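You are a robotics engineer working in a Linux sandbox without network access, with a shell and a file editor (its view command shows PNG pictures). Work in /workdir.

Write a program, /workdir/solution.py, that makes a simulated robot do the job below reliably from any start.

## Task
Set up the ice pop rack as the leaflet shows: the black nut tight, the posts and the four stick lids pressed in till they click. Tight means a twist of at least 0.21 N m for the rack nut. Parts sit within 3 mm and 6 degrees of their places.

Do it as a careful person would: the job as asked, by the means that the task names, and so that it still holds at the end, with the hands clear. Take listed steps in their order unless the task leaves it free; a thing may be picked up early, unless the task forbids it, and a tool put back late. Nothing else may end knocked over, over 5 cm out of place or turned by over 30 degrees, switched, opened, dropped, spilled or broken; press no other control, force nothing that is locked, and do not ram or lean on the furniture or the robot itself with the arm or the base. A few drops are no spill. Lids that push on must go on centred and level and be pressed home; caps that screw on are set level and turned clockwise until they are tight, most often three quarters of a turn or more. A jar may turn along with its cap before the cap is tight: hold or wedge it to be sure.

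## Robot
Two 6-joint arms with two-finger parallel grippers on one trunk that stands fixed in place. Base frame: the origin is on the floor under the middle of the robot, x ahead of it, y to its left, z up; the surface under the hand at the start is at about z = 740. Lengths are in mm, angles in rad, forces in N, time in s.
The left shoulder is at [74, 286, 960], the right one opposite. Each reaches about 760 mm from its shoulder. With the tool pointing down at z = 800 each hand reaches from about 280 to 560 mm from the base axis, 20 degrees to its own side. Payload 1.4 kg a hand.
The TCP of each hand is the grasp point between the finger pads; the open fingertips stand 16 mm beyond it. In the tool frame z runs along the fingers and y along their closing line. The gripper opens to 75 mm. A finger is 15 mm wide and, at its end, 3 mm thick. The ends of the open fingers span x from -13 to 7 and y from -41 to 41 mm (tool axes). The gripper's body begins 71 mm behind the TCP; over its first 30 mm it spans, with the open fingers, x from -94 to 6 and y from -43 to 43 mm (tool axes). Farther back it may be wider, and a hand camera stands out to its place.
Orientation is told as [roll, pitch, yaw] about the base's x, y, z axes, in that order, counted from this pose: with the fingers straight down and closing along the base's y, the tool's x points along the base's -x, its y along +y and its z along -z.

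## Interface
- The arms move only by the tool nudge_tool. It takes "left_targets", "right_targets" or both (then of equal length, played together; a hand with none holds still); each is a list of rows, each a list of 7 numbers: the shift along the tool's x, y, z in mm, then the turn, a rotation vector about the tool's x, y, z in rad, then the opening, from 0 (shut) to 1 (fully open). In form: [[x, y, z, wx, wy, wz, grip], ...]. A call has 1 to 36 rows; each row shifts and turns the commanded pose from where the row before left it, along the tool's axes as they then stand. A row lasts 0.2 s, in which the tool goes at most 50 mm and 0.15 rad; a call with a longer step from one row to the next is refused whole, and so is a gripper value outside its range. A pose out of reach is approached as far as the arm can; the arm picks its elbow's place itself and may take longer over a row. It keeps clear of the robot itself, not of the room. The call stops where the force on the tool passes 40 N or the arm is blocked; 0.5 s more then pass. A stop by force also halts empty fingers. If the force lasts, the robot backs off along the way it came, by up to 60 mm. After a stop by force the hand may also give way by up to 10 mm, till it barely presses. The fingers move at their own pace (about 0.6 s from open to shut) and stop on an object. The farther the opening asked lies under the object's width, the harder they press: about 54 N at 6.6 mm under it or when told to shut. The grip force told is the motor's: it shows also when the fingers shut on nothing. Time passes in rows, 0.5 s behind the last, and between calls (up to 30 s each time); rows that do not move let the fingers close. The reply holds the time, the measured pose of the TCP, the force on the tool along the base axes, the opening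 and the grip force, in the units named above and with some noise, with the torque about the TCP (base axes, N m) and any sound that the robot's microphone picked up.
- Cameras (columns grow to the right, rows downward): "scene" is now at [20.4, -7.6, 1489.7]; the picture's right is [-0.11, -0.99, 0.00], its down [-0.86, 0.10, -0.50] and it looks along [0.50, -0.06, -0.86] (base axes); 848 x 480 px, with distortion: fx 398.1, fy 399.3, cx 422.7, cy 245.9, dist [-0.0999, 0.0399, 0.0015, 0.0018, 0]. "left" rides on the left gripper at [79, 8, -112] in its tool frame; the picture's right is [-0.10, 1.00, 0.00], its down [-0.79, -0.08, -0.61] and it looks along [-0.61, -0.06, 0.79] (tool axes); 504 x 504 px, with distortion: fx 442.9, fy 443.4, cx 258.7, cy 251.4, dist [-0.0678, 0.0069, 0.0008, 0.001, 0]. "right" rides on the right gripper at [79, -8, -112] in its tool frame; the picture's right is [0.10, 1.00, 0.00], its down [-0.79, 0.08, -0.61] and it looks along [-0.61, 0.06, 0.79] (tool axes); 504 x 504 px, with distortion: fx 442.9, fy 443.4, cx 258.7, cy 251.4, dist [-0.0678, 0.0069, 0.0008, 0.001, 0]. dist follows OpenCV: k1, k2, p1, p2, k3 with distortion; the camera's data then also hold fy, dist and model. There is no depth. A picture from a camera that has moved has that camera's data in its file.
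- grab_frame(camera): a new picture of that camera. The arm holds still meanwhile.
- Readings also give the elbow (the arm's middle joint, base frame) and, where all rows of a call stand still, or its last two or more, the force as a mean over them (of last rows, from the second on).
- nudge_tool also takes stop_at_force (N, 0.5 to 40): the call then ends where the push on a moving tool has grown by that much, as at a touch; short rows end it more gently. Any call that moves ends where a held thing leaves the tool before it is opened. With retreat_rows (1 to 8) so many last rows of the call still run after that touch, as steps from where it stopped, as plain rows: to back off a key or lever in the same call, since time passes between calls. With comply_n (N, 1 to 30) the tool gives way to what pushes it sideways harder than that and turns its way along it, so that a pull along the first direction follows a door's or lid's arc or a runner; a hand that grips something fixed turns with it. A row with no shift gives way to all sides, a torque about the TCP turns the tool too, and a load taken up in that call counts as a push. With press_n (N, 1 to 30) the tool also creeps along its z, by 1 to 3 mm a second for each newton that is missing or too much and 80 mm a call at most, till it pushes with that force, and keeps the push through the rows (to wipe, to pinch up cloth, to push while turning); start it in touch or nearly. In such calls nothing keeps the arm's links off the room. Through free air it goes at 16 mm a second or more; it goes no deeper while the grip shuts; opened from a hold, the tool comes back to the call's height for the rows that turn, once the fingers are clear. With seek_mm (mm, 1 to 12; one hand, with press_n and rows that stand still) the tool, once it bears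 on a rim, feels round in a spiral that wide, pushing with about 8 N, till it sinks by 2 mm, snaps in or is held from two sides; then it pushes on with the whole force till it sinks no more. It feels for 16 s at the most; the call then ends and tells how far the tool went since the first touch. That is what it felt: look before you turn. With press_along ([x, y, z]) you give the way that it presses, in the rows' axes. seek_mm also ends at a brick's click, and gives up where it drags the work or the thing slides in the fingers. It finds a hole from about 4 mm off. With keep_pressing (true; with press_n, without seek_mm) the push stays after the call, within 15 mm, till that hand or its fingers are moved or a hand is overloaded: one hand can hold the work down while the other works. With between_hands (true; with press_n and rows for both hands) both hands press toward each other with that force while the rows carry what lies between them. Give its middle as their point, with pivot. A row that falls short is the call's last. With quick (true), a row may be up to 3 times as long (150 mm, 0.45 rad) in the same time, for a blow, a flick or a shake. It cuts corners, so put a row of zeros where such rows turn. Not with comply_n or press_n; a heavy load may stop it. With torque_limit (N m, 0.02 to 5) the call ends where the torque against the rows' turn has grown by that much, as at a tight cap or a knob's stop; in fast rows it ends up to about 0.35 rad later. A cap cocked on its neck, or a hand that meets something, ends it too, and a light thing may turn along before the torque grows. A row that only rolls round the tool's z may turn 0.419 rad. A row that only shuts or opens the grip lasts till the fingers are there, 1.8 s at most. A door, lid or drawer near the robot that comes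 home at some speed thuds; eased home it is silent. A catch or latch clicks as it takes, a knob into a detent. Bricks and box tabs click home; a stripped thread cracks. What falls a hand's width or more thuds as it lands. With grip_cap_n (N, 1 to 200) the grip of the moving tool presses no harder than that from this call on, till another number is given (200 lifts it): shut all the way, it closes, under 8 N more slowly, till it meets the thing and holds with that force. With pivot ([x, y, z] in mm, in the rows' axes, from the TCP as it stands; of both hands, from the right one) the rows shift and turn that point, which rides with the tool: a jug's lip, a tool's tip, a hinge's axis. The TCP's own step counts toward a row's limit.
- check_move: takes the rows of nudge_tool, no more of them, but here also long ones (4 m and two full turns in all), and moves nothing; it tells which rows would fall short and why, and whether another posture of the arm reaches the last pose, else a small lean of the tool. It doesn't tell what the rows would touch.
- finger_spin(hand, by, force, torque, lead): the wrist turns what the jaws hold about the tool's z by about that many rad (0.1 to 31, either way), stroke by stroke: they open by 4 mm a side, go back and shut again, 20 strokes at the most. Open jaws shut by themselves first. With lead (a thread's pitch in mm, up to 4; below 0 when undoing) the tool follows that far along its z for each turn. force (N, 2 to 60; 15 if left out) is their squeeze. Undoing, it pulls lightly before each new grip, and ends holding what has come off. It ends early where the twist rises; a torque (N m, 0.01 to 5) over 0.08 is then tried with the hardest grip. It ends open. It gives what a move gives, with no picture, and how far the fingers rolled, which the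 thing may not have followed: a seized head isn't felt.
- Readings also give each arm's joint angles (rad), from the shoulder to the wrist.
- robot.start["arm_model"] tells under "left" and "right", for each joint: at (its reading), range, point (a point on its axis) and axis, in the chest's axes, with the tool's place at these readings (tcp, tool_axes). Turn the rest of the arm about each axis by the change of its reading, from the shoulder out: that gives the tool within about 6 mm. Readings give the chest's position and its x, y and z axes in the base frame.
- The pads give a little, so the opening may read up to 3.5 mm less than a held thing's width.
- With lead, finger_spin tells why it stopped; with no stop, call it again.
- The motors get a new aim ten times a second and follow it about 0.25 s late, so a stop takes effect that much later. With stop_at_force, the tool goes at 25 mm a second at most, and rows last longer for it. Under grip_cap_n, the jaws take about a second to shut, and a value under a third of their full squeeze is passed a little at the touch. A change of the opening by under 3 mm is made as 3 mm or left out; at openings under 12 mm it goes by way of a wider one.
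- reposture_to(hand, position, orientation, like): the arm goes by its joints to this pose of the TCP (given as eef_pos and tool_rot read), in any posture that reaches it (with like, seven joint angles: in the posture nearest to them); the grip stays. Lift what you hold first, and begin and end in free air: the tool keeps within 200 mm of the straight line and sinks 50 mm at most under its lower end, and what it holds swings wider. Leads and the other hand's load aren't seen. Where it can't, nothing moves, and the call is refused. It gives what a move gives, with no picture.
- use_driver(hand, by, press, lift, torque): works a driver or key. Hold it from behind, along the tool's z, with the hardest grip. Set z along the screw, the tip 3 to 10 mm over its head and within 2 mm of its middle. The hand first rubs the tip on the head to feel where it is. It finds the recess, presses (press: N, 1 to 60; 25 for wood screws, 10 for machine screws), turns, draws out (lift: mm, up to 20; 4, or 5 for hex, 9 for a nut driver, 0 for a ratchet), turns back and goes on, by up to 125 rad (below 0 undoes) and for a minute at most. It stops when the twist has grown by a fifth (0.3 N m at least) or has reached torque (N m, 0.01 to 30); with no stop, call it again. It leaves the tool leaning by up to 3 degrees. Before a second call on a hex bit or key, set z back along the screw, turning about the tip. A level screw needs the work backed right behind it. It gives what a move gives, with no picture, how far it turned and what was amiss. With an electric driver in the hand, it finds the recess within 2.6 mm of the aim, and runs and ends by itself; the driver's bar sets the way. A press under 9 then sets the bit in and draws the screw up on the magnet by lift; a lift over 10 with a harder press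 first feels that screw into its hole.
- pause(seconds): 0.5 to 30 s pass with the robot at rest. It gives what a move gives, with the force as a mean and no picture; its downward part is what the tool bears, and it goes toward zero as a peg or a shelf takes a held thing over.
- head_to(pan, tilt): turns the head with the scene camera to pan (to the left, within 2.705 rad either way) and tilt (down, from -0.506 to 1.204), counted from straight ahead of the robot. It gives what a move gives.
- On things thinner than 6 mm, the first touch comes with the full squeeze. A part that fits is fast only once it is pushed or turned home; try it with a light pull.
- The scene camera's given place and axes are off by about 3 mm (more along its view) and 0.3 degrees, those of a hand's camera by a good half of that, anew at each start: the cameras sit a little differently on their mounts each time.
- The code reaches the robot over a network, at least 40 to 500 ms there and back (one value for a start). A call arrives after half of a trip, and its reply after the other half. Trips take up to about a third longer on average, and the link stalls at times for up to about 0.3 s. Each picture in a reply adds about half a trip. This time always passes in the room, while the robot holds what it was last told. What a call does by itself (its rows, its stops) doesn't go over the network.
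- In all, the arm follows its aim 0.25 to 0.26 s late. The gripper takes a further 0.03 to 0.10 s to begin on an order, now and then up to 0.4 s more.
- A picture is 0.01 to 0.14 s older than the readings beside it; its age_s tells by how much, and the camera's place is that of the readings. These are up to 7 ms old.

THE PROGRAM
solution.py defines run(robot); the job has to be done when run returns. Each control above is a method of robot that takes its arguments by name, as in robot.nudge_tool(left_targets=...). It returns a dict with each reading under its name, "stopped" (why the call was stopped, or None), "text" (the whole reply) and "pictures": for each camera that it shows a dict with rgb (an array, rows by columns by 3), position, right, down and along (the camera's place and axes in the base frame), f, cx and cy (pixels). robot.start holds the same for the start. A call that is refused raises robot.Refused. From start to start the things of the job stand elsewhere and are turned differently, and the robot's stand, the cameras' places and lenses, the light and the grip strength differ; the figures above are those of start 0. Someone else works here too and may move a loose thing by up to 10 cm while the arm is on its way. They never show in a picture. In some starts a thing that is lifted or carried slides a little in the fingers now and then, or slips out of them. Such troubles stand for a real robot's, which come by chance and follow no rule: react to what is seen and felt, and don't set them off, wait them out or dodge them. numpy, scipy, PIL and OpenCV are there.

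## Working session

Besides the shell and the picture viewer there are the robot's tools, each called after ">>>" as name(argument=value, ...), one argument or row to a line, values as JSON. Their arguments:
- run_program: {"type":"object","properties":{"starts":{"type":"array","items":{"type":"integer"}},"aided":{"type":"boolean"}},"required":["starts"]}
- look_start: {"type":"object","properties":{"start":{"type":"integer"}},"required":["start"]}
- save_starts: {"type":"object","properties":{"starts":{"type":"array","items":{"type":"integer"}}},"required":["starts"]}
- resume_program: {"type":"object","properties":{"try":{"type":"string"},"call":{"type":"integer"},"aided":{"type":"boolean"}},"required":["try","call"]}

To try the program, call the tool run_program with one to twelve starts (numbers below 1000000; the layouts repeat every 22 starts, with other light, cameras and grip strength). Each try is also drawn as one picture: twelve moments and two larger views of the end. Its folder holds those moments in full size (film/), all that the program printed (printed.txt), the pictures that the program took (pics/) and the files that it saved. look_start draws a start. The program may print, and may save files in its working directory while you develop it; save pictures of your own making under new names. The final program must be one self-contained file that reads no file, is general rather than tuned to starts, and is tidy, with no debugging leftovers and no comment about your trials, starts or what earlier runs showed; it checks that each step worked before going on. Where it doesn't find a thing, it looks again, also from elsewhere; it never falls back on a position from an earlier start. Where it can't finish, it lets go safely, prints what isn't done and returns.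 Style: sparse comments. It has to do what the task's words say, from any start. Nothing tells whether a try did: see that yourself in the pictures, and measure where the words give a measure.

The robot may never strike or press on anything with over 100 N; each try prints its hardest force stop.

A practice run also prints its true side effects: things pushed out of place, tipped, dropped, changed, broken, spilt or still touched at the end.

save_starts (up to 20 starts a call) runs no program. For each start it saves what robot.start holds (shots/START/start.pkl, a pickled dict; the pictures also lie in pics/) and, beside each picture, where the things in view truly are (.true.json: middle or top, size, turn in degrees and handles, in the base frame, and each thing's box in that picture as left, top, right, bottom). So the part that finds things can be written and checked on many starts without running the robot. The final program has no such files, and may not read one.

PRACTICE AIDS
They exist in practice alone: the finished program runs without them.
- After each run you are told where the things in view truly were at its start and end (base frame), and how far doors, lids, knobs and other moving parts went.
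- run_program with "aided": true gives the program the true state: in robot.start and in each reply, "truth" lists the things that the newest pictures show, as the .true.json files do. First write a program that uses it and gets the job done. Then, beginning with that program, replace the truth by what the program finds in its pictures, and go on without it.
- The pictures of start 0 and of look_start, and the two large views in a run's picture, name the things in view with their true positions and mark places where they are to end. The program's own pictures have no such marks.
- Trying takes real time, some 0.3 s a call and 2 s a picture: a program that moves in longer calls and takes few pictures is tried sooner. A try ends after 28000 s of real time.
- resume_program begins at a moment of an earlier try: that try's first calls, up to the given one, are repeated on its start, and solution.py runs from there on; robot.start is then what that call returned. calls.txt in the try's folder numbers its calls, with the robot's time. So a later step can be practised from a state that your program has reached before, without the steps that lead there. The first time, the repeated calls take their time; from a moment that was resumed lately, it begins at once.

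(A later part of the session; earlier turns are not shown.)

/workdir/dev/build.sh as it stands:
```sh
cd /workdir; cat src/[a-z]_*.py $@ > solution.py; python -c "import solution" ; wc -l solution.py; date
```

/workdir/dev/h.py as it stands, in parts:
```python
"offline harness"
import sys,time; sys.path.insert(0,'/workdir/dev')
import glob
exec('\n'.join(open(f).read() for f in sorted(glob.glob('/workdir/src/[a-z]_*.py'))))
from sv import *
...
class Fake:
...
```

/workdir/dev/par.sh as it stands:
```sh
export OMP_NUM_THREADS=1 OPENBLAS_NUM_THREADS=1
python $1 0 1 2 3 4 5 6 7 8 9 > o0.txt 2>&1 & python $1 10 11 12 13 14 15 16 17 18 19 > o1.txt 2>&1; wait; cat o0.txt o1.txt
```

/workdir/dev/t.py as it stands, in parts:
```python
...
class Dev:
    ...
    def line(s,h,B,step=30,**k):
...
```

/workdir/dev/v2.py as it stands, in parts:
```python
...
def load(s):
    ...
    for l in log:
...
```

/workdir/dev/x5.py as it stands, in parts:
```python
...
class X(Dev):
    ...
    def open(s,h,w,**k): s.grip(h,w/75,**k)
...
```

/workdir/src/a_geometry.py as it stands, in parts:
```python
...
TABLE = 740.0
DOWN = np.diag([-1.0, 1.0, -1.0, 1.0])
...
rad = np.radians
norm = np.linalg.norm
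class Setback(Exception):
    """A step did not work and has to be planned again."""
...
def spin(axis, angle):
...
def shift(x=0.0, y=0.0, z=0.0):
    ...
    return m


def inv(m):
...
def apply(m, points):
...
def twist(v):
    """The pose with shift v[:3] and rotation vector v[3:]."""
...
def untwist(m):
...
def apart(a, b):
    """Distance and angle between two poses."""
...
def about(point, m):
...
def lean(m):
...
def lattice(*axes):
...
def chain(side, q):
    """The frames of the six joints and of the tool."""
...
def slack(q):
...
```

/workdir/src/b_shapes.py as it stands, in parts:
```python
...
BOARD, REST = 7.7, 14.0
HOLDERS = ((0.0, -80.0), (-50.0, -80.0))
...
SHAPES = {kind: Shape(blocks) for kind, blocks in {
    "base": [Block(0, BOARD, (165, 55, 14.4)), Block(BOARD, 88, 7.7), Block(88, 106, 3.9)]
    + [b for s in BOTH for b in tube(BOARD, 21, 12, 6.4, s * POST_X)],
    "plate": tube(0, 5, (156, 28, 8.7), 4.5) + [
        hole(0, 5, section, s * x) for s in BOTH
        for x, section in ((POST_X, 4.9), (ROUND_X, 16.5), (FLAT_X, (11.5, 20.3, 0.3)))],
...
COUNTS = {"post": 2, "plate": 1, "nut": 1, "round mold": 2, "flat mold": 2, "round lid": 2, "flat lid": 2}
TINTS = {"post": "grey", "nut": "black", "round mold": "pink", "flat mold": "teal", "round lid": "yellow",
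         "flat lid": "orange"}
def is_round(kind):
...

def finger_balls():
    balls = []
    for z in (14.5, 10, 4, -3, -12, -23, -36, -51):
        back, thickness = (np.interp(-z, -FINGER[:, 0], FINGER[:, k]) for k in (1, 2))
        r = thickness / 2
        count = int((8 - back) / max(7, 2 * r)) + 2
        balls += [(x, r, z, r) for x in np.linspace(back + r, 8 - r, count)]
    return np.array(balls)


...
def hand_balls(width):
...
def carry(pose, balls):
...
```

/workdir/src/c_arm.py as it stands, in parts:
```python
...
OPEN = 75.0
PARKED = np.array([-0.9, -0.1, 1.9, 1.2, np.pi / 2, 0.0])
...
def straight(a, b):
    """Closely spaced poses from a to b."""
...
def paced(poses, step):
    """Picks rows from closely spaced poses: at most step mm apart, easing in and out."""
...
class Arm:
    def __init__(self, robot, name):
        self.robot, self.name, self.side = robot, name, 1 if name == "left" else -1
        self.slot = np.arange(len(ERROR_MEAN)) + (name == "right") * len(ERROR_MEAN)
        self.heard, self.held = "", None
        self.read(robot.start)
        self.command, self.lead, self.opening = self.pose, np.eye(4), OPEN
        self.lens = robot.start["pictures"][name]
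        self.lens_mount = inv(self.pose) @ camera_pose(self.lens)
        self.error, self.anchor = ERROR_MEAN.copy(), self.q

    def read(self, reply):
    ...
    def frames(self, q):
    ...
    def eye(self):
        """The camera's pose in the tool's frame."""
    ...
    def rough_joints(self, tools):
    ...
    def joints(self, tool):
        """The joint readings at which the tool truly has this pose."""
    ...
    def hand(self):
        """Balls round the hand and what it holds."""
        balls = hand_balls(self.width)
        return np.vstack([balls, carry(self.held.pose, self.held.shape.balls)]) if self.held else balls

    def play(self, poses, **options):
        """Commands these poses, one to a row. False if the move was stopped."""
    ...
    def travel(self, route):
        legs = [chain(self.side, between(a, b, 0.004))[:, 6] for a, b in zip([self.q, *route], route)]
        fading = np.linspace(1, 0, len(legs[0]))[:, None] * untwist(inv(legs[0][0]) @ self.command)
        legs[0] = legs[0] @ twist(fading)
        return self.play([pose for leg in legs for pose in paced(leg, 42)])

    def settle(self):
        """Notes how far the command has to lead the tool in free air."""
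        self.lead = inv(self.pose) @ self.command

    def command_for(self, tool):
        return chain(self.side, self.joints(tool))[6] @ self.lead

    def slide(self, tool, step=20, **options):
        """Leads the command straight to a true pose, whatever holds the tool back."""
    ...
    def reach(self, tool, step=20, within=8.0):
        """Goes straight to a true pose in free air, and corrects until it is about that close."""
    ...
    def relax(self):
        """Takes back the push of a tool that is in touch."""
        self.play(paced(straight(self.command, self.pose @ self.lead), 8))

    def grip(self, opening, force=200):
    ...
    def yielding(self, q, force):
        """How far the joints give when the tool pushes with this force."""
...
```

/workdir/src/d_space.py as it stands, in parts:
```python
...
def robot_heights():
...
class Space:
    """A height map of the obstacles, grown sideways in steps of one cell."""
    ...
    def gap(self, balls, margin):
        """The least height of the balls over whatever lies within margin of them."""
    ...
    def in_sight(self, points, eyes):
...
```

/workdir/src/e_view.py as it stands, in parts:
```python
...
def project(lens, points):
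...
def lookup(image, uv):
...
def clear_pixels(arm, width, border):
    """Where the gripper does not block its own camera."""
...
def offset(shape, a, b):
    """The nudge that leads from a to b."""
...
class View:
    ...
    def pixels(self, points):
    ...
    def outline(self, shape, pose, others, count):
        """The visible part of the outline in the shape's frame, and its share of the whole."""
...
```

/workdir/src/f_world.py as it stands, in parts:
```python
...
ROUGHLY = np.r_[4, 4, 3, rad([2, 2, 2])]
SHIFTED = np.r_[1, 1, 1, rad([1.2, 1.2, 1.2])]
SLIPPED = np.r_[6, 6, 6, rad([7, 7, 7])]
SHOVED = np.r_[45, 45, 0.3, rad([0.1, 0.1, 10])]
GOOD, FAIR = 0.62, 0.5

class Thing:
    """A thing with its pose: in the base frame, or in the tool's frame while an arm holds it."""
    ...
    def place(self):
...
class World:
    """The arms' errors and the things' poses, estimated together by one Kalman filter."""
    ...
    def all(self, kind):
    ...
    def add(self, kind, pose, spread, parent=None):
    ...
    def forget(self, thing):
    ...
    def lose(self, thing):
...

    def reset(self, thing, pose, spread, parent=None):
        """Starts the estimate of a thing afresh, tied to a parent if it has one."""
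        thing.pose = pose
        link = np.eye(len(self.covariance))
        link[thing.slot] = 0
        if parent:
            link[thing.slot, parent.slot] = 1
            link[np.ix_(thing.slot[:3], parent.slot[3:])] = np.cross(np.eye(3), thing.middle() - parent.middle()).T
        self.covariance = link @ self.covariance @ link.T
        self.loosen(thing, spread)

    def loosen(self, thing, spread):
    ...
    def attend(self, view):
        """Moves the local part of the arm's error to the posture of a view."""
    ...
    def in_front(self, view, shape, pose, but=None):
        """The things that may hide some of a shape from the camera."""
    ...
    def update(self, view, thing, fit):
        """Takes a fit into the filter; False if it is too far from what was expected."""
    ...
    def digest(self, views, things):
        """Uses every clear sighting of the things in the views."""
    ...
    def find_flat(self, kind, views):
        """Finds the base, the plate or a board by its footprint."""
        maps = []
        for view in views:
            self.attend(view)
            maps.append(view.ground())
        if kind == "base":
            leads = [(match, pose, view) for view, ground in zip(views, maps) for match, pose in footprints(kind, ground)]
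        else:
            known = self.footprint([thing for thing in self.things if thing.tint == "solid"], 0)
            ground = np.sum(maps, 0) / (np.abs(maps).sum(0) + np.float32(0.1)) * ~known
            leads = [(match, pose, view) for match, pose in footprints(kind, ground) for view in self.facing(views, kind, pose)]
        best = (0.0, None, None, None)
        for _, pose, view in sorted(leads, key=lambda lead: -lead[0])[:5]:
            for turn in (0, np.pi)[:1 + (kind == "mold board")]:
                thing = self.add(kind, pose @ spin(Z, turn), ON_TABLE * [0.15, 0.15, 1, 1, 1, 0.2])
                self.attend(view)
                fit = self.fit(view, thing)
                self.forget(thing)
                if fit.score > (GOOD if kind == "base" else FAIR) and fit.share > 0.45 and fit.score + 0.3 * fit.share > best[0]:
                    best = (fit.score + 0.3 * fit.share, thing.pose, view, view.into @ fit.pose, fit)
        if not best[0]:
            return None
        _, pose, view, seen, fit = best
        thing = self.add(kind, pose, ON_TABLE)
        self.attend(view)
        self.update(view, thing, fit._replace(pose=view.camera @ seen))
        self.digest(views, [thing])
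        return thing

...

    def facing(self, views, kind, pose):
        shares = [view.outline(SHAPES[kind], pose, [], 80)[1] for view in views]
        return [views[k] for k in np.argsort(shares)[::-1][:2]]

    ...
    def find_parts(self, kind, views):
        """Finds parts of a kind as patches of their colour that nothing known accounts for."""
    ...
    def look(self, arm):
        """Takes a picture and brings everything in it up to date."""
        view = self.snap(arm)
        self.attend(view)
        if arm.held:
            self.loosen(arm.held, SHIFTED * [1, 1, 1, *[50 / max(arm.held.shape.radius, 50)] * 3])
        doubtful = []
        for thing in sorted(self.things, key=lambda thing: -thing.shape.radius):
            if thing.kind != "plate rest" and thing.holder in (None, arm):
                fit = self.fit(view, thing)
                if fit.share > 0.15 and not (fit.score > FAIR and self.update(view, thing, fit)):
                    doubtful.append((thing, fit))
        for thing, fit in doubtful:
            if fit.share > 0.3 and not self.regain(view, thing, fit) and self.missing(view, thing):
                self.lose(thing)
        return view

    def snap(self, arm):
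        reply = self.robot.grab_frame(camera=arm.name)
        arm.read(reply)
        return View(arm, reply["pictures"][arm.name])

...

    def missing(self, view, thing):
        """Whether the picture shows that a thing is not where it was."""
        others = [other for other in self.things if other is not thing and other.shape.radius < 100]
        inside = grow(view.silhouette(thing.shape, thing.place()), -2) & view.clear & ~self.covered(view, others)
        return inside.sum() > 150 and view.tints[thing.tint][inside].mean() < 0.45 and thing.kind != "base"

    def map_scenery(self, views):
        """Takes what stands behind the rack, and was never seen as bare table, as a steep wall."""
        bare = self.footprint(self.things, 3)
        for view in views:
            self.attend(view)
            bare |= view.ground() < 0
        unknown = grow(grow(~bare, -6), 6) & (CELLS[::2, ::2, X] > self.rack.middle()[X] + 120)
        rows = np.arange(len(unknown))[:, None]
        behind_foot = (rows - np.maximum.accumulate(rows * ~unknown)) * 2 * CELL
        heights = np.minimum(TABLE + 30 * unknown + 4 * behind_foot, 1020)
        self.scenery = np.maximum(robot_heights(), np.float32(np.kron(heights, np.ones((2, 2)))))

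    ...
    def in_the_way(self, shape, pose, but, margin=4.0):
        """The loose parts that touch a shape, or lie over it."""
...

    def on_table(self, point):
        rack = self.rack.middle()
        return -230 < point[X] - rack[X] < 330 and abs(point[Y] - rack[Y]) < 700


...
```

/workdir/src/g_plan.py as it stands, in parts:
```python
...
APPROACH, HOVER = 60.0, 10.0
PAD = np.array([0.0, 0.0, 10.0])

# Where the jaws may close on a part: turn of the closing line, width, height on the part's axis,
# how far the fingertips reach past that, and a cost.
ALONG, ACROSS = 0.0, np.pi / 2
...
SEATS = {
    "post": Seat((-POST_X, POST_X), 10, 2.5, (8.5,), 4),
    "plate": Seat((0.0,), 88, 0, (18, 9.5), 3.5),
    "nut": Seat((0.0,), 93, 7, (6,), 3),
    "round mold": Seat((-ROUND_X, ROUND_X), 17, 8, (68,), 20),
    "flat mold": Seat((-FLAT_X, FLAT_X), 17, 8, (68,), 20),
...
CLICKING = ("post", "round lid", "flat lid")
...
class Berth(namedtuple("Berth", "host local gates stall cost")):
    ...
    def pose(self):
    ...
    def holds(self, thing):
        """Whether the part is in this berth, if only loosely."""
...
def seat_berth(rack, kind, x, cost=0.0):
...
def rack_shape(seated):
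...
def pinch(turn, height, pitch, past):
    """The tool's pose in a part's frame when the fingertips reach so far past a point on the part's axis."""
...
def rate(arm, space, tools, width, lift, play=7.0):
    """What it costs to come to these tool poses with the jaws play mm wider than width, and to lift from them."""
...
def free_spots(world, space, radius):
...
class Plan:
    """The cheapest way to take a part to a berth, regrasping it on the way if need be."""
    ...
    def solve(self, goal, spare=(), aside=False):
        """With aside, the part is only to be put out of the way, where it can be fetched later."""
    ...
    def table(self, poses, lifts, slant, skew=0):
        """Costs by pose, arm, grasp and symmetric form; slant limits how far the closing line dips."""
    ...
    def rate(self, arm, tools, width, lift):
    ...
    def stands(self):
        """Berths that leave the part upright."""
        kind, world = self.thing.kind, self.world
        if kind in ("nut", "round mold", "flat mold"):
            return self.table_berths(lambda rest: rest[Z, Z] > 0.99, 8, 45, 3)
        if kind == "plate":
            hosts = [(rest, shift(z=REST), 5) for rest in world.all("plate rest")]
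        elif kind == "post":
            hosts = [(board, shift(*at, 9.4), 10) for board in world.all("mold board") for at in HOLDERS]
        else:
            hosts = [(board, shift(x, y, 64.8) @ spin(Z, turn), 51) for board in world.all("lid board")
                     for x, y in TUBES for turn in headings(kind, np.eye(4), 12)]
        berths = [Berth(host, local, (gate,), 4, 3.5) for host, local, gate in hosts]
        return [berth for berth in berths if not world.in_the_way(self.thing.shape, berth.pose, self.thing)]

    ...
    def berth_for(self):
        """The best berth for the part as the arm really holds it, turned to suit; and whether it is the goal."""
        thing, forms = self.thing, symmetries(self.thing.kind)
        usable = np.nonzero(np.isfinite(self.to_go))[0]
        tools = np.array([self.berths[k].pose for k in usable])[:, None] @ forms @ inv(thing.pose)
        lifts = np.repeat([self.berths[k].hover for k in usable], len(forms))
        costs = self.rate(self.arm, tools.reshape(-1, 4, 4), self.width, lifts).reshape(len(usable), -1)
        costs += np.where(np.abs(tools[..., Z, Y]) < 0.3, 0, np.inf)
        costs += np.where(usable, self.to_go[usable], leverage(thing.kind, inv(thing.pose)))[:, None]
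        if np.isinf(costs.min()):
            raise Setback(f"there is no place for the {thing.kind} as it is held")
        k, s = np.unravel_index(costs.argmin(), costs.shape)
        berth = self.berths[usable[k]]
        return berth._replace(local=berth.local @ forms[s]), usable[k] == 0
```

```bash
cd /workdir; cat > src/h_job.py <<'E'
# ---------------------------------------------------------------- the job

BOARDS = ("base", "mold board", "lid board", "plate")
WHOLE_TABLE = np.transpose(lattice(np.arange(200.0, 760, 40), np.arange(-660.0, 640, 40), [TABLE + 10]))
TOUCH, HARDEST = 10, 35
NUT_LEAD, NUT_TWIST = 1.25, 0.3


def vantages(arm, space, rng):
    """Random free postures in which the camera looks down, and the camera's poses."""
    q = rng.uniform([-0.9, -0.5, 0.6, -0.6, 0.5, -1.9], [1.1, 1.1, 2.5, 1.45, 2.64, 1.9], (5000, 6))
    eyes = arm.frames(q)[:, 6] @ arm.eye()
    keep = (eyes[:, Z, :3] @ [0, -0.15, 1] < -0.65) & (eyes[:, Z, 3] > 900)
    keep[keep] = space.gap(arm.balls(q[keep], hand_balls(OPEN)), 25) > 25
    return q[keep], eyes[keep]


def sight(arm, eyes, points, space):
    """How well each camera pose shows each point, from 0 to 1."""
    local = apply(inv(eyes), points)
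    seen = lookup(clear_pixels(arm, OPEN, 22), project(arm.lens, local))
    e, p = np.nonzero(seen)
    seen[e, p] = space.in_sight(points[p], eyes[e, :3, 3])
    distance = norm(local, axis=-1)
    steepness = (eyes[:, None, Z, 3] - points[:, Z]) / distance
    return seen * np.minimum(330 / distance, 1) * np.clip(2.5 * steepness - 1, 0, 1)


def pecks(kind):
    """Small offsets at which a part feels for an opening."""
    k = np.arange(10)
    radius, turn = 1.2 * np.sqrt(k), rad(0.45 if kind == "plate" else 1.5) * ((k + 1) // 2) * (-1) ** k
    return shift(radius * np.cos(2.4 * k), radius * np.sin(2.4 * k)) @ spin(Z, turn * (not is_round(kind)))


class Job:
    def __init__(self, robot):
        self.world = World(robot)
        self.seated, self.taboo, self.searches = [], [], {}

    # ------------------------------------------------------------ moving

    def drive(self, arm, q):
        if not arm.held:
            arm.opening = OPEN
        route = self.world.space().route(arm, q, arm.hand(), self.world.rng)
        if route is None:
            raise Setback(f"the {arm.name} arm finds no free way")
        if not arm.travel(route):
            raise Setback(f"the {arm.name} arm was stopped: {arm.stopped}")

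    def park(self, but=None):
        for arm in self.world.arms:
            if arm is not but and norm(arm.q - PARKED) > 0.3:
                self.drive(arm, PARKED)

    def go(self, arm, q):
        self.park(arm)
        self.drive(arm, q)

    def withdraw(self, arm):
        """Backs the hand out along its fingers, or lifts what it holds."""
        tool = arm.tool()
        goals = (shift(z=np.arange(90.0, 0, -10)) @ tool if arm.held else tool @ shift(z=np.arange(-APPROACH, 0, 10)))
        for goal in goals[slack(arm.rough_joints(goals)) > 0.04][:1]:
            arm.slide(goal, 15)

    # ------------------------------------------------------------ finding

    def scan(self, points, count):
        """Takes the pictures that show the points best."""
        world = self.world
        points = points[np.hypot(points[:, X] - 60, np.abs(points[:, Y]) - 300) < 690]
        free = world.space(least=TABLE + 115)
        scene = world.space() if world.things else Space(robot_heights())
        pools = [vantages(arm, free, world.rng) for arm in world.arms]
        shown = [sight(arm, eyes, points, scene) for arm, (_, eyes) in zip(world.arms, pools)]
        middle = (np.abs(points[:, X] - 440) < 130) & (np.abs(points[:, Y] + 50) < 230)
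        need, chosen, views = np.ones(len(points)), ([], []), []
        for k in range(count):
            gains = [s @ need for s in shown]
            if k < 2 and not world.things:
                gains = [s @ (need * middle) * (k == a) for a, s in enumerate(shown)]
            a = np.argmax([gain.max() for gain in gains])
            chosen[a].append(pools[a][0][gains[a].argmax()])
            need *= 1 - np.minimum(1.2 * shown[a][gains[a].argmax()], 0.85)
        for arm, postures in zip(world.arms, chosen):
            while postures:
                self.go(arm, postures.pop(0))
                views.append(world.look(arm))
                postures.sort(key=lambda q: norm(q - arm.q))
        return views

    def survey(self):
        world, views = self.world, []
        for count in (12, 8, 8):
            views += self.scan(WHOLE_TABLE, count)
            if world.find_flat("base", views):
                break
        else:
            raise Setback("the base was not found")
        for kind in BOARDS[1:]:
            world.find_flat(kind, views)
        world.digest(views, world.things)
        for kind in list(TINTS)[1:]:
            world.find_parts(kind, views)
        world.map_scenery(views)
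        world.add_fittings(views)

    def wanted(self, kind):
        return COUNTS.get(kind, 1) - sum(seated == kind for seated, _ in self.seated)

    def search(self, kind, rounds):
        """Looks for missing things of a kind, first near where one was lost and then all over the table."""
        world = self.world
        while len(world.all(kind)) < self.wanted(kind) and self.searches.get(kind, 0) < rounds:
            done = self.searches[kind] = self.searches.get(kind, 0) + 1
            points, count = WHOLE_TABLE, 10
            if kind in world.lost and done < 3:
                points, count = points[norm((points - world.lost[kind])[:, :2], axis=1) < 140 * done], 2 * done
            views = self.scan(points, count)
            if kind in BOARDS:
                world.find_flat(kind, views)
                world.add_fittings(views)
            else:
                world.find_parts(kind, views)
        if len(world.all(kind)) >= self.wanted(kind):
            self.searches[kind] = 0

    # ------------------------------------------------------------ handling

    def inspect(self, arm):
        """Looks at the part in the hand and at what lies around."""
        thing = arm.held
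        self.world.look(arm)
        if not arm.held or arm.width < arm.held_width - 5:
            raise Setback(f"the {thing.kind} is no longer in the hand")

    def pick(self, plan):
        world, arm, thing, planned = self.world, plan.arm, plan.thing, plan.tool()
        self.go(arm, arm.joints(planned @ shift(z=-APPROACH)))
        world.confirm(world.look(arm), thing)
        distance, angle = apart(planned, plan.tool())
        if thing not in world.things or distance > 8 or angle > rad(10):
            raise Setback(f"the {thing.kind} lies otherwise than expected")
        tool, space, width = plan.tool(), world.space([thing]), plan.width + 12 * (plan.skew > 0)
        gaps = [space.gap(arm.balls(arm.joints(tool), hand_balls(width + play)), 0) for play in (7, 18)]
        if gaps[0] < -2:
            raise Setback(f"something stands too close to the {thing.kind}")
        opening = max(width + (14 if gaps[1] > min(gaps[0] - 1, 2) else 7), 12)
        self.taboo.append((arm, tool))
        arm.grip(opening)
        arm.reach(tool @ shift(z=-APPROACH + 8), 10, 12)
        arm.reach(tool @ shift(z=-20), 10, 1.8)
        arm.slide(tool, 5, stop_at_force=TOUCH)
        if apart(arm.tool(), tool)[0] > 4:
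            raise Setback(f"the fingers do not get round the {thing.kind}")
        arm.grip(0)
        if not -5 < arm.width - plan.width < 3:
            arm.grip(opening)
            world.loosen(thing, SLIPPED)
            raise Setback(f"the fingers missed the {thing.kind}")
        self.taboo.pop()
        lift = HOVER if plan.berths[0].holds(thing) else plan.lift()
        world.attach(arm, thing, plan.grasp)
        arm.slide(shift(z=lift) @ arm.tool(), 12)
        self.inspect(arm)

    def put(self, plan):
        """Takes the held part to its next berth; True if that is its seat."""
        arm, thing = plan.arm, plan.thing
        berth, final = plan.berth_for()
        if not berth.holds(thing):
            if plan.berths[0].holds(thing):
                self.withdraw(arm)
            self.go(arm, arm.joints(shift(z=berth.hover) @ berth.pose @ inv(thing.pose)))
        self.taboo.append((arm, berth.pose @ inv(thing.pose)))
        arm.heard = ""
        self.lower(arm, berth, final and thing.kind in CLICKING)
        self.taboo.pop()
        arm.relax()
        arm.grip(max(plan.width + 8, 12))
        sunk = SEATS[thing.kind].drop * (berth.host is self.world.rack) * (thing.kind != "nut")
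        self.world.detach(arm, shift(z=-sunk) @ berth.pose, berth.host)
        self.withdraw(arm)
        return final

    def lower(self, arm, berth, click):
        """Feeds the held part into a berth, opening by opening."""
        thing = arm.held

        def over(height):
            return shift(z=height) @ berth.pose @ peck @ inv(thing.pose)

        def height():
            return thing.middle()[Z] - apply(berth.pose, thing.shape.middle)[Z]

        for gate in berth.gates:
            peck = np.eye(4)
            if height() > gate + HOVER + 15:
                arm.slide(over(gate + HOVER), 5, stop_at_force=TOUCH)
            for _ in range(3 * (height() > gate + 5)):
                self.inspect(arm)
                distance, angle = apart(arm.tool(), over(gate + HOVER))
                if distance < 6 and angle < rad(3):
                    break
                arm.reach(over(gate + HOVER), 12, 2)
            for k, peck in enumerate(pecks(thing.kind)):
                if k in (1, 5):
                    self.inspect(arm)
                arm.reach(over(gate + 3), 8, 1.2)
                arm.slide(over(max(gate - 7, -2)), 4, stop_at_force=TOUCH)
                if height() < gate - 2.5 or not berth.host:
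                    break
                arm.relax()
            else:
                raise Setback(f"the {thing.kind} does not go in")
            if berth.host:
                self.world.loosen(berth.host, BUMPED)
        if height() > 1 and gate > 5:
            arm.slide(over(-1), 5, stop_at_force=TOUCH)
        if height() > berth.stall:
            raise Setback(f"the {thing.kind} sticks on its way in")
        if click and not self.press(arm):
            raise Setback(f"the {thing.kind} does not click")

    def press(self, arm):
        """Pushes straight down, harder and harder, until it clicks."""
        start = arm.tool()
        for _ in range(12):
            if "snap" in arm.heard or arm.force[Z] > HARDEST - 3 or apart(start, arm.tool())[0] > 14:
                break
            more = np.r_[0.5 * arm.force[:2], -min(7, HARDEST - arm.force[Z])]
            aim = solve(arm.side, arm.command) + arm.yielding(arm.q, more)
            if not arm.play(paced(straight(arm.command, chain(arm.side, aim)[6]), 6)):
                break
        arm.relax()
        return "snap" in arm.heard

    def set_down(self, arm):
        """Lays whatever the hand holds on a free place of the table."""
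        thing, space = arm.held, self.world.space()
        turns, pitches = lattice(np.arange(12) * np.pi / 6, rad(np.arange(-80, 41, 10)))
        tools = spin(Z, turns) @ spin(Y, pitches) @ DOWN
        middles, balls = apply(tools @ thing.pose, thing.shape.middle), carry(tools, arm.hand())
        rises = 2 - (balls[..., Z] - balls[..., 3]).min(-1)
        tools = shift(-middles[:, X], -middles[:, Y], rises) @ tools
        spots = free_spots(self.world, space, thing.shape.radius + 10)
        spots = spots[np.argsort(norm(spots - thing.middle(), axis=1))[:40]]
        tools = (shift(*spots.T)[:, None] @ tools).reshape(-1, 4, 4)
        costs = rate(arm, space, tools, arm.width, 40) + np.tile(middles[:, Z] + rises, len(spots)) / 5
        if np.isfinite(costs.min(initial=np.inf)):
            self.go(arm, arm.joints(shift(z=40) @ tools[costs.argmin()]))
            arm.slide(tools[costs.argmin()], 5, stop_at_force=TOUCH)
        self.let_go(arm)

    def let_go(self, arm):
        self.world.lose(arm.held)
        arm.grip(arm.width + 14)

    def recover(self):
        """Brings the hands back into free air, empty."""
        for arm in self.world.arms:
            if arm.held and arm.width < arm.held_width - 5:
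                self.let_go(arm)
            if arm.held:
                self.withdraw(arm)
                self.set_down(arm)
            if self.world.space().gap(arm.balls(arm.q, hand_balls(OPEN)), 3) < 25:
                self.withdraw(arm)

    def hop(self, plan):
        self.pick(plan)
        try:
            return self.put(plan)
        except Setback:
            if not plan.arm.held or plan.arm.width < plan.arm.held_width - 5:
                raise
            self.withdraw(plan.arm)
            self.inspect(plan.arm)
            return self.put(plan)

    # ------------------------------------------------------------ the nut

    def longest_stroke(self, nut):
        """The arm that can turn the nut farthest in one go, and its tool's poses over the nut."""
        space, turns, strokes = self.world.space([nut]), -np.arange(0, 4 * np.pi, 0.035), []
        for arm in self.world.arms:
            for pitch in rad([0, -15, -25, -35, -45, -55]):
                poses = pinch(turns, 15, pitch, 7)
                free = rate(arm, space, self.world.rack.pose @ shift(z=96) @ poses, 29, 0, 17) < 0.9
                edges = np.flatnonzero(np.diff(np.r_[0, free, 0]))
                strokes += [(min(0.035 * (b - a), 3) + 1.5 * pitch, arm, poses[a:b]) for a, b in edges.reshape(-1, 2)]
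        if not strokes:
            raise Setback("the nut is out of reach")
        return max(strokes, key=lambda stroke: stroke[0])[1:]

    def screw(self, nut):
        """Turns the nut down the stud stroke by stroke, and makes it tight."""
        world, (arm, poses), seat = self.world, self.longest_stroke(nut), SEATS["nut"].z

        def tools(poses, lower=0.0):
            return world.rack.pose @ shift(z=height - lower) @ poses

        def nearest():
            return apart(arm.tool(), tools(poses))[1].argmin()

        def turn(poses, lower, **options):
            return arm.play([arm.command_for(tool) for tool in tools(poses, lower)], **options)

        height = nut.pose[Z, 3] - world.rack.pose[Z, 3]
        self.go(arm, arm.joints(tools(poses[0]) @ shift(z=-APPROACH)))
        world.look(arm)
        arm.grip(46)
        for _ in range(int(70 / (0.035 * len(poses))) + 3):
            arm.reach(tools(poses[0]), 12, 2)
            arm.grip(0, 8)
            free = turn(poses[3::4], 1.5, torque_limit=0.15)
            k = nearest()
            height = max(height - NUT_LEAD * 0.035 * k / (2 * np.pi), seat)
            arm.grip(46)
            turn(poses[max(k - 2, 0)::-4], 0)
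            if not free and self.tighten(arm, tools(poses[0], 2.5)):
                break
        self.withdraw(arm)
        world.reset(nut, world.rack.pose @ shift(z=height), ROUGHLY, world.rack)

    def tighten(self, arm, tool):
        """Turns the nut slowly in a firm grip; True if the twist rose to its mark."""
        arm.reach(shift(z=2.5) @ tool, 12, 2)
        arm.grip(0)
        axis = apply(self.world.rack.pose, np.zeros(3))
        turns = [about(axis, spin(Z, -angle)) @ tool for angle in np.arange(36) * 0.012]
        tight = not arm.play([arm.command_for(turned) for turned in turns], torque_limit=NUT_TWIST)
        arm.grip(46)
        return tight

    # ------------------------------------------------------------ the leaflet's steps

    def open_seats(self, kind):
        return [x for x in SEATS[kind].xs if (kind, x) not in self.seated]

    def plan(self, thing, x, aside=False):
        rack, kind = self.world.rack, thing.kind
        spare = [seat_berth(rack, kind, at, 2 if at == x else 3) for at in self.open_seats(kind) if at != x or kind in CLICKING]
        spare = [berth for berth in spare if not self.world.in_the_way(thing.shape, berth.pose, thing)]
        return Plan(self.world, thing, self.taboo).solve(seat_berth(rack, kind, x), spare, aside)

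    def put_aside(self, things):
        """Moves the first of the parts that can be moved to a free place; True if there was one."""
        for thing in things:
            plan = self.plan(thing, SEATS[thing.kind].xs[0], True)
            if np.isfinite(plan.cost):
                self.hop(plan)
                return True
        return False

    def cramped(self):
        """The parts that can be fetched well now, but not once the rack is full."""
        near = [thing for thing in self.world.things if thing.kind in TINTS and thing.kind != "post"
                and norm(thing.middle() - self.world.rack.middle()) < 330]
        return [thing for thing in near if Plan(self.world, thing, [], True).picks.min()
                > max(6, Plan(self.world, thing, []).picks.min() + 3)]

    def make_room(self):
        world = self.world
        for _ in range(6):
            if not self.put_aside(world.in_the_way(SHAPES["base"], world.rack.pose, None) or self.cramped()):
                break

    def choose(self, kind):
        """The next part and seat: a part that is in a seat already, else the best part for the worst seat."""
        things, seats = self.world.all(kind), self.open_seats(kind)
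        for x in seats:
            for thing in things:
                if seat_berth(self.world.rack, kind, x).holds(thing):
                    return thing, x
        if len(things) == len(seats) == 1:
            return things[0], seats[0]
        best = {x: min((self.plan(thing, x).cost, k) for k, thing in enumerate(things)) for x in seats}
        x = max(seats, key=best.get)
        return things[best[x][1]], x

    def fetch(self, thing, x):
        """Takes a part to its seat, by as many hops as it needs."""
        world, goal = self.world, seat_berth(self.world.rack, thing.kind, x)
        for _ in range(8):
            if thing not in world.things:
                break
            blockers = world.in_the_way(thing.shape, goal.pose, thing)
            if thing.kind == "plate":
                blockers += world.in_the_way(thing.shape, thing.pose, thing)
            if self.put_aside(blockers):
                continue
            plan = self.plan(thing, x)
            if np.isfinite(plan.cost):
                if self.hop(plan):
                    return plan.arm
            elif not self.put_aside(world.neighbours(thing)):
                break
        raise Setback(f"the {thing.kind} cannot be brought to its place")

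    def install(self, kind):
        world = self.world
        for other in (*BOARDS[1:], *TINTS):
            self.search(other, 5 if other == kind else 2)
        if not world.all(kind):
            raise Setback(f"a {kind} was not found")
        thing, x = self.choose(kind)
        if kind != "nut" or not seat_berth(world.rack, kind, x).holds(thing):
            arm = self.fetch(thing, x)
        if kind == "nut":
            arm = self.screw(thing)
        world.look(arm)
        miss = offset(thing.shape, world.rack.pose @ shift(x, 0, SEATS[kind].z), thing.pose)
        if thing not in world.things or norm(miss[:3]) > 3.5 or lean(thing.pose) > rad(6):
            raise Setback(f"the {kind} does not sit right")
        self.seated.append((kind, x))
        world.forget(thing)
        world.rack.shape = world.shapes["base"] = rack_shape(self.seated)

    def persist(self, step, *args):
        """Tries a step again after each setback, a number of times."""
        for attempts_left in range(9, -1, -1):
            try:
                self.recover()
                return step(*args)
            except Setback:
                if not attempts_left:
                    raise

    def work(self):
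        self.survey()
        self.persist(self.make_room)
        for kind, seat in SEATS.items():
            for _ in seat.xs:
                self.persist(self.install, kind)

    def leave(self):
        self.recover()
        self.park()


def run(robot):
    job = Job(robot)
    try:
        job.work()
    except (Setback, robot.Refused) as reason:
        undone = [kind for kind in SEATS for _ in job.open_seats(kind)]
        print(f"Not done: {', '.join(undone)} ({reason}).")
    try:
        job.persist(job.leave)
    except (Setback, robot.Refused) as reason:
        print(f"The arms are not parked ({reason}).")
E
python - <<'E'
s=open('/workdir/src/h_job.py').read()
s=s.replace("""        world.reset(nut, world.rack.pose @ shift(z=height), ROUGHLY, world.rack)
""","""        world.reset(nut, world.rack.pose @ shift(z=height), ROUGHLY, world.rack)
        return arm
""")
open('/workdir/src/h_job.py','w').write(s)
s=open('/workdir/src/f_world.py').read()
s=s.replace('''    def reset(self, thing''','''    def attach(self, arm, thing, grasp):
        """Puts a part into the hand; the jaws have centred it and turned it into line."""
        off = untwist(shift(*-PAD) @ inv(arm.tool()) @ thing.pose @ grasp @ shift(*PAD))
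        thing.holder, arm.held, arm.held_width = arm, thing, arm.width
        self.reset(thing, about(PAD, twist(off * [1, 0, 1, 0, 1, 0])) @ inv(grasp), GRIPPED)

    def detach(self, arm, pose, host):
        thing = arm.held
        thing.holder = arm.held = None
        self.reset(thing, pose, ROUGHLY if host is self.rack else SLIPPED * 0.7, host)

    def reset(self, thing''')
s=s.replace('SLIPPED = ','GRIPPED = np.r_[2, 2, 2, rad([3, 3, 3])]\nBUMPED = np.r_[0.7, 0.7, 0, rad([0, 0, 0.3])]\nSLIPPED = ')
s=s.replace('''    def snap(self, arm):''','''    def confirm(self, view, thing):
        """Finds a part afresh if a close view does not bear it out."""
        if thing in self.things and thing.kind in list(TINTS)[1:] and view.used.get(thing, 0) < GOOD:
            self.lose(thing)
        if thing not in self.things and thing.kind in TINTS:
            self.find_parts(thing.kind, [view])

    def snap(self, arm):''')
s=s.replace('''    def map_scenery(self''','''    def add_fittings(self, views):
        """Adds the rest under the plate, and the posts that the views show in their holders."""
        for plate in self.all("plate")[len(self.all("plate rest")):]:
            self.add("plate rest", plate.pose @ shift(z=-REST), np.zeros(6), plate)
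        for board in self.all("mold board") * (not self.all("post")):
            for at in HOLDERS:
                post = self.add("post", board.pose @ shift(*at, 9.4), SHIFTED * 0.6, board)
                view = self.facing(views, "post", post.pose)[0]
                self.attend(view)
                if self.missing(view, post):
                    self.forget(post)

    def map_scenery(self''')
s=s.replace('''    def on_table(self''','''    def neighbours(self, thing):
        """The loose parts near a part, nearest first."""
        distances = {other: norm(other.middle() - thing.middle()) for other in self.things if other.kind in TINTS}
        return [other for other in sorted(distances, key=distances.get) if 0 < distances[other] < 130]

    def on_table(self''')
open('/workdir/src/f_world.py','w').write(s)
s=open('/workdir/src/g_plan.py').read()
s=s.replace("PAD = np.array([0.0, 0.0, 10.0])\n","")
s=s.replace("""        costs += np.where(np.abs(tools[..., Z, Y]) < 0.3, 0, np.inf)
""","""        costs += np.where(np.abs(tools[..., Z, Y]) < 0.3, 0.2 * apart(self.arm.tool(), tools)[1], np.inf)
""").replace("0.2 * apart(self.arm.tool(), tools)[1]","0.2 * norm(self.arm.rough_joints(tools) - self.arm.q, axis=-1)")
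open('/workdir/src/g_plan.py','w').write(s)
s=open('/workdir/src/b_shapes.py').read()
s=s.replace("def finger_balls","PAD = np.array([0.0, 0.0, 10.0])\n\n\ndef finger_balls").replace("float)\n\n\nPAD","float)\nPAD")
open('/workdir/src/b_shapes.py','w').write(s)
s=open('/workdir/src/c_arm.py').read()
s=s.replace('self.heard, self.held = "", None','self.heard, self.held, self.held_width = "", None, 0.0')
s=s.replace("self.pose, np.eye(4), OPEN","self.pose, np.zeros(6), OPEN")
s=s.replace("self.lead = inv(self.pose) @ self.command","self.lead = solve(self.side, self.command) - self.q")
s=s.replace("chain(self.side, self.joints(tool))[6] @ self.lead","chain(self.side, self.joints(tool) + self.lead)[6]")
s=s.replace("self.pose @ self.lead), 8))","chain(self.side, self.q + self.lead)[6]), 8))")
s=s.replace("balls = hand_balls(self.width)\n","balls = hand_balls(max(self.width, self.opening))\n")
s=s.replace("""        return self.play([pose for leg in legs for pose in paced(leg, 42)])
""","""        arrived = self.play([pose for leg in legs for pose in paced(leg, 42)])
        self.settle()
        return arrived
""")
open('/workdir/src/c_arm.py','w').write(s)
E
grep -n "def reach" -A16 src/c_arm.py; grep -n "def cheapest" -B12 -A12 src/d_space.py | head -5
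```

```text
152:    def reach(self, tool, step=20, within=8.0):
153-        """Goes straight to a true pose in free air, and corrects until it is about that close."""
154-        for _ in range(4):
155-            distance, angle = apart(self.tool(), tool)
156-            if distance + 90 * angle < within:
157-                break
158-            self.settle()
159-            if not self.slide(tool, step):
160-                raise Setback(f"the {self.name} arm was stopped: {self.stopped}")
161-        self.settle()
162-        if apart(self.tool(), tool)[0] > within + 5:
163-            raise Setback(f"the {self.name} arm falls short")
164-
165-    def relax(self):
166-        """Takes back the push of a tool that is in touch."""
167-        self.play(paced(straight(self.command, chain(self.side, self.q + self.lead)[6]), 8))
168-
66-            high = np.array([q[0], 0.1, 1.45, 0.9, np.pi / 2, q[5]])
67-            nodes += [q + share * (high - q) for share in (0.25, 0.5, 1)]
68-            nodes += [arm.rough_joints(shift(*inward * pull + [0, 0, up]) @ tool)
69-                      for up, pull in ((35, 0), (80, 0), (80, 50), (140, 30))]
70-        for margin, extra in ((14, 0), (14, 14), (7, 14)):
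```

```bash
cd /workdir; sed -i 's/arm.reach(tool @ shift(z=-APPROACH + 8), 10, 12)/arm.reach(tool @ shift(z=-APPROACH), 10, 3.5)/' src/h_job.py
cat > dev/q1.py <<'E'
from v2 import *
for s in map(int,sys.argv[1:]):
    w,views=load(s)
    for kind in ('base','mold board'): w.find_flat(kind,views)
    w.digest(views,w.things); b=w.all('mold board')[0]; out=[]
    for at in (*HOLDERS,(50,-80),(25,-45)):
        p=w.add('post',b.pose@shift(*at,9.4),SHIFTED*.6,b); sc=[]
        for v in views:
            w.attend(v); f=w.fit(v,p)
            if f.share>.6: sc.append(f.score)
        w.forget(p); out.append(np.sort(sc)[::-1][:3])
    print(s,*out)
E
cd dev; sh par.sh q1.py
```

```text
0 [0.69 0.46 0.41] [0.62 0.54 0.48] [0.1  0.09 0.06] [0.18 0.08 0.07]
1 [0.61 0.55 0.49] [0.64 0.51] [0.15 0.15 0.11] [0.14 0.1  0.06]
2 [0.64 0.44] [0.53] [0.18 0.12 0.04] [0.11 0.08 0.02]
3 [0.66 0.54] [0.67 0.59 0.46] [0.22 0.08 0.08] [0.09 0.05]
4 [0.47 0.45] [0.62 0.56 0.51] [0.22 0.07] [0.07 0.01]
5 [0.52 0.45 0.38] [0.6  0.53 0.52] [0.12 0.08 0.05] [0.14 0.11 0.05]
6 [0.56 0.46] [0.57 0.52] [0.12 0.1  0.09] [0.13 0.11 0.07]
7 [0.61] [0.59] [0.1] [0.05]
8 [0.55] [0.6] [0.2  0.14 0.12] [0.13 0.07]
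9 [0.6  0.48] [0.69 0.62 0.56] [0.13 0.1  0.07] [0.13 0.08 0.01]
10 [0.57 0.52 0.45] [0.55] [0.29 0.09 0.05] [0.11 0.07 0.04]
11 [0.62 0.56 0.54] [0.69 0.68 0.64] [0.24 0.08 0.08] [0.14 0.09 0.06]
12 [0.87 0.63 0.48] [0.63 0.55 0.44] [0.13 0.12 0.08] [0.17 0.11 0.05]
13 [0.51 0.46] [0.64 0.52 0.48] [0.17 0.1  0.1 ] [0.14 0.06 0.05]
14 [0.76 0.32] [0.64] [0.08 0.06 0.04] [0.08 0.05]
15 [0.43 0.36] [0.94 0.6  0.44] [0.24 0.13 0.04] [0.11 0.06]
16 [0.68 0.47 0.44] [0.56 0.56 0.55] [0.14 0.1 ] [0.03 0.02]
17 [0.63 0.5  0.48] [0.59 0.55 0.43] [0.3  0.16 0.09] [0.11 0.08 0.06]
18 [0.6  0.55 0.45] [0.56 0.55] [0.1  0.08] [0.11 0.08 0.06]
19 [0.64 0.53] [0.63 0.52] [0.17 0.09 0.08] [0.14 0.11 0.02]
```

```bash
cd /workdir; python - <<'E'
s=open('/workdir/src/f_world.py').read()
a=s.index('    def add_fittings'); b=s.index('    def map_scenery')
s=s[:a]+'''    def find_posts(self, views):
        """Finds the posts that stand in their holders."""
        for board in self.all("mold board"):
            for pose in board.pose @ shift(*np.transpose(HOLDERS), 9.4):
                if all(apart(pose, post.pose)[0] > 20 for post in self.all("post")):
                    post, scores = self.add("post", pose, SHIFTED * 0.6, board), [0.0]
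                    for view in self.facing(views, "post", pose, 4):
                        self.attend(view)
                        fit = self.fit(view, post)
                        scores.append(fit.score * (fit.share > 0.5))
                    if max(scores) < FAINT:
                        self.forget(post)

    def find(self, kind, views):
        if kind == "post":
            self.find_posts(views)
        if kind in TINTS and (kind != "post" or len(self.all(kind)) < COUNTS[kind]):
            self.find_parts(kind, views)
        elif kind not in TINTS and not self.all(kind):
            thing = self.find_flat(kind, views)
            if thing and kind == "plate" and not self.all("plate rest"):
                self.add("plate rest", thing.pose @ shift(z=-REST), np.zeros(6), thing)

'''+s[b:]
s=s.replace("def facing(self, views, kind, pose):","def facing(self, views, kind, pose, count=2):").replace("np.argsort(shares)[::-1][:2]]","np.argsort(shares)[::-1][:count]]")
s=s.replace("GOOD, FAIR = 0.62, 0.5","GOOD, FAIR, FAINT = 0.62, 0.5, 0.35")
s=s.replace("if fit.share > 0.3 and not self.regain(view, thing, fit) and self.missing(view, thing):","if fit.share > 0.3 and not self.regain(view, thing, fit) and self.missing(view, thing, fit):")
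s=s.replace('''    def missing(self, view, thing):
        """Whether the picture shows that a thing is not where it was."""
''','''    def missing(self, view, thing, fit):
        """Whether the picture shows that a thing is not where it was."""
        if thing.kind == "post" and fit.share > 0.6 and fit.score < 0.2:
            return True
''')
s=s.replace("            self.find_parts(thing.kind, [view])","            self.find(thing.kind, [view])")
open('/workdir/src/f_world.py','w').write(s)
s=open('/workdir/src/h_job.py').read()
s=s.replace('''            if world.find_flat("base", views):
                break''','''            world.find("base", views)
            if world.things:
                break''')
s=s.replace('''            world.find_flat(kind, views)
        world.digest(views, world.things)
        for kind in list(TINTS)[1:]:
            world.find_parts(kind, views)
        world.map_scenery(views)
        world.add_fittings(views)
''','''            world.find(kind, views)
        world.digest(views, [thing for thing in world.things if thing.kind in BOARDS])
        for kind in reversed(TINTS):
            world.find(kind, views)
        world.map_scenery(views)
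''')
s=s.replace('''            views = self.scan(points, count)
            if kind in BOARDS:
                world.find_flat(kind, views)
                world.add_fittings(views)
            else:
                world.find_parts(kind, views)
''','''            world.find(kind, self.scan(points, count))
''')
s=s.replace("for kind in reversed(TINTS):","for kind in (*list(TINTS)[1:], \"post\"):")
s=s.replace("            world.loosen(thing, SLIPPED)\n","            world.lose(thing)\n")
open('/workdir/src/h_job.py','w').write(s)
E
cat > dev/tail.py <<'E'


# ================= development only =================
import os, pickle, time, traceback
np.set_printoptions(suppress=True, linewidth=200, precision=1)
_S = dict(calls=0, t=0.0, looks=0, depth=0)
_F = open("log.txt", "w", buffering=1)
def L(*a): print("%3d %5.1f" % (_S["calls"], _S["t"]), "  " * _S["depth"], *a, file=_F)
def _name(a):
    if isinstance(a, Thing): return "%s%s l%.0f" % (a.kind, a.middle(), np.degrees(lean(a.place())))
    if isinstance(a, Arm): return a.name
    if isinstance(a, Plan): return "%s %s w%.0f pitch%.0f skew%d cost%.1f" % (_name(a.thing), a.arm.name, a.width, np.degrees(np.arccos(-a.grasp[2, 2])), a.skew, a.cost)
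    if isinstance(a, Berth): return "%s%s l%.0f" % (a.host.kind if a.host else "table", a.pose[:3, 3], np.degrees(lean(a.pose)))
    if isinstance(a, np.ndarray): return str(a.shape)
    return str(a)[:40]
def _wrap(cls, name):
    f = getattr(cls, name)
    def g(self, *a, **k):
        L("%s.%s" % (cls.__name__[0], name), *map(_name, a)); _S["depth"] += 1
        try: return f(self, *a, **k)
        except Setback as e:
            if not hasattr(e, "told"): e.told = 1; L("!! SETBACK", e)
            raise
        finally: _S["depth"] -= 1
    setattr(cls, name, g)
for _n in "survey scan pick put lower press set_down let_go screw tighten install make_room leave".split(): _wrap(Job, _n)
_wrap(World, "lose")
class _Robot:
    def __init__(s, r): s.r, s.start, s.Refused = r, r.start, r.Refused
    def __getattr__(s, n):
        def call(**k):
            _S["calls"] += 1; r = getattr(s.r, n)(**k); _S["t"] = r.get("time", 0); _S["reply"] = r
            if "truth" in r: _S["truth"] = r["truth"]
            return r
        return call
_play = Arm.play
def play(self, poses, **o):
    self.heard, old = "", self.heard; ok = _play(self, poses, **o)
    t = self.tool(); d = untwist(self.command @ inv(self.pose))[3:]
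    L("-", self.name[0], len(poses), "at", t[:3, 3], "lag", self.command[:3, 3] - self.pose[:3, 3], np.degrees(d), "F", self.force, "Tz %.2f w %.1f" % (self.torque[2], self.width),
      *(["held", self.held.place()[:3, 3]] if self.held else []), *(["%s=%s" % (k[:6], v) for k, v in o.items()]), self.heard, self.stopped[:150])
    self.heard = old + self.heard
    return ok
Arm.play = play
_snap, _look, _regain = World.snap, World.look, World.regain
def snap(self, arm):
    v = _snap(self, arm); _S["rgb"] = _S["reply"]["pictures"][arm.name]["rgb"]; return v
def regain(self, view, thing, old):
    p = thing.middle(); r = _regain(self, view, thing, old)
    if r: L("  regained", thing.kind, thing.middle() - p, "was %.2f" % old.score)
    else: _S["bad"].append("%s %.2f/%.2f" % (thing.kind, old.score, old.share))
    return r
def look(self, arm):
    t0 = time.process_time(); _S["bad"] = []; before = {t: inv(arm.tool()) @ t.place() for t in self.things}
    v = _look(self, arm); _S["looks"] += 1; im = np.array(_S["rgb"])[:400].copy()
    for t in self.things:
        if t.holder in (None, arm):
            o, _ = v.outline(t.shape, t.place(), self.in_front(v, t.shape, t.place(), t), 150)
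            for p in v.pixels(apply(t.place(), o.points)): cv2.circle(im, tuple(np.int32(p * 8)), 5, (255, 0, 0) if t in v.used else (0, 0, 255), -1, cv2.LINE_AA, 3)
    os.makedirs("ov", exist_ok=True); cv2.putText(im, str(_S["calls"]), (5, 392), 0, 0.8, (255, 255, 0), 2)
    cv2.imwrite("ov/%04d.jpg" % _S["calls"], im[..., ::-1], [cv2.IMWRITE_JPEG_QUALITY, 88])
    L("look %.1fs" % (time.process_time() - t0), *["%s %.2f d%.1f;" % (t.kind, s, norm(apply(before[t], t.shape.middle) - apply(inv(arm.tool()), t.middle()))) for t, s in v.used.items()], *(["BAD", *_S["bad"]] if _S["bad"] else []))
    return v
World.snap, World.look, World.regain = snap, look, regain
_ARM = "error anchor command lead opening lens lens_mount held_width".split()
def _save(job):
    w = job.world
    pickle.dump(dict(arms=[{k: getattr(a, k) for k in _ARM} for a in w.arms], cov=w.covariance, scenery=np.float16(w.scenery - 740), seated=job.seated, lost=w.lost,
                     things=[(t.kind, t.pose, t.slot) for t in w.things]), open("state_%04d.pkl" % _S["calls"], "wb"))
    L("STATE", [(k, x) for k, x in job.seated][-1:], "cpu %.0f" % time.process_time())
def _load(robot, path):
    st = pickle.load(open(path, "rb")); robot.start = {**robot.start, "pictures": {n: a["lens"] for n, a in zip(("left", "right"), st["arms"])}}
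    job = Job(robot); w = job.world
    for a, d in zip(w.arms, st["arms"]): a.__dict__.update(d)
    w.covariance, w.scenery, job.seated, w.lost = st["cov"], np.float32(st["scenery"]) + 740, st["seated"], st["lost"]
    w.shapes["base"] = rack_shape(job.seated); w.things = [Thing(k, w.shapes[k], p, s) for k, p, s in st["things"]]
    return job
_install, _survey = Job.install, Job.survey
def install(self, kind):
    _install(self, kind); _save(self)
def survey(self):
    _survey(self)
    for t in self.world.things: L("found", _name(t))
    _save(self)
Job.install, Job.survey = install, survey
_run = run
def run(robot):
    robot = _Robot(robot)
    try:
        if RESUME:
            _S["calls"] = int(RESUME[-8:-4]); job = _load(robot, RESUME)
            try: resumed(job)
            except Setback as e: print("Not done", e)
            job.persist(job.leave)
        else: _run(robot)
    except Exception:
        L(traceback.format_exc()); print(traceback.format_exc()[-600:])
    L("END cpu %.0f looks %d" % (time.process_time(), _S["looks"]))
def resumed(job):
    job.persist(job.make_room) if not job.seated else 0
    for kind in SEATS:
        for _ in job.open_seats(kind): job.persist(job.install, kind)
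RESUME = None
E
sh dev/build.sh dev/tail.py; rm -f log.txt
```

```text
2108 solution.py
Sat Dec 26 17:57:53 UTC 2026
```

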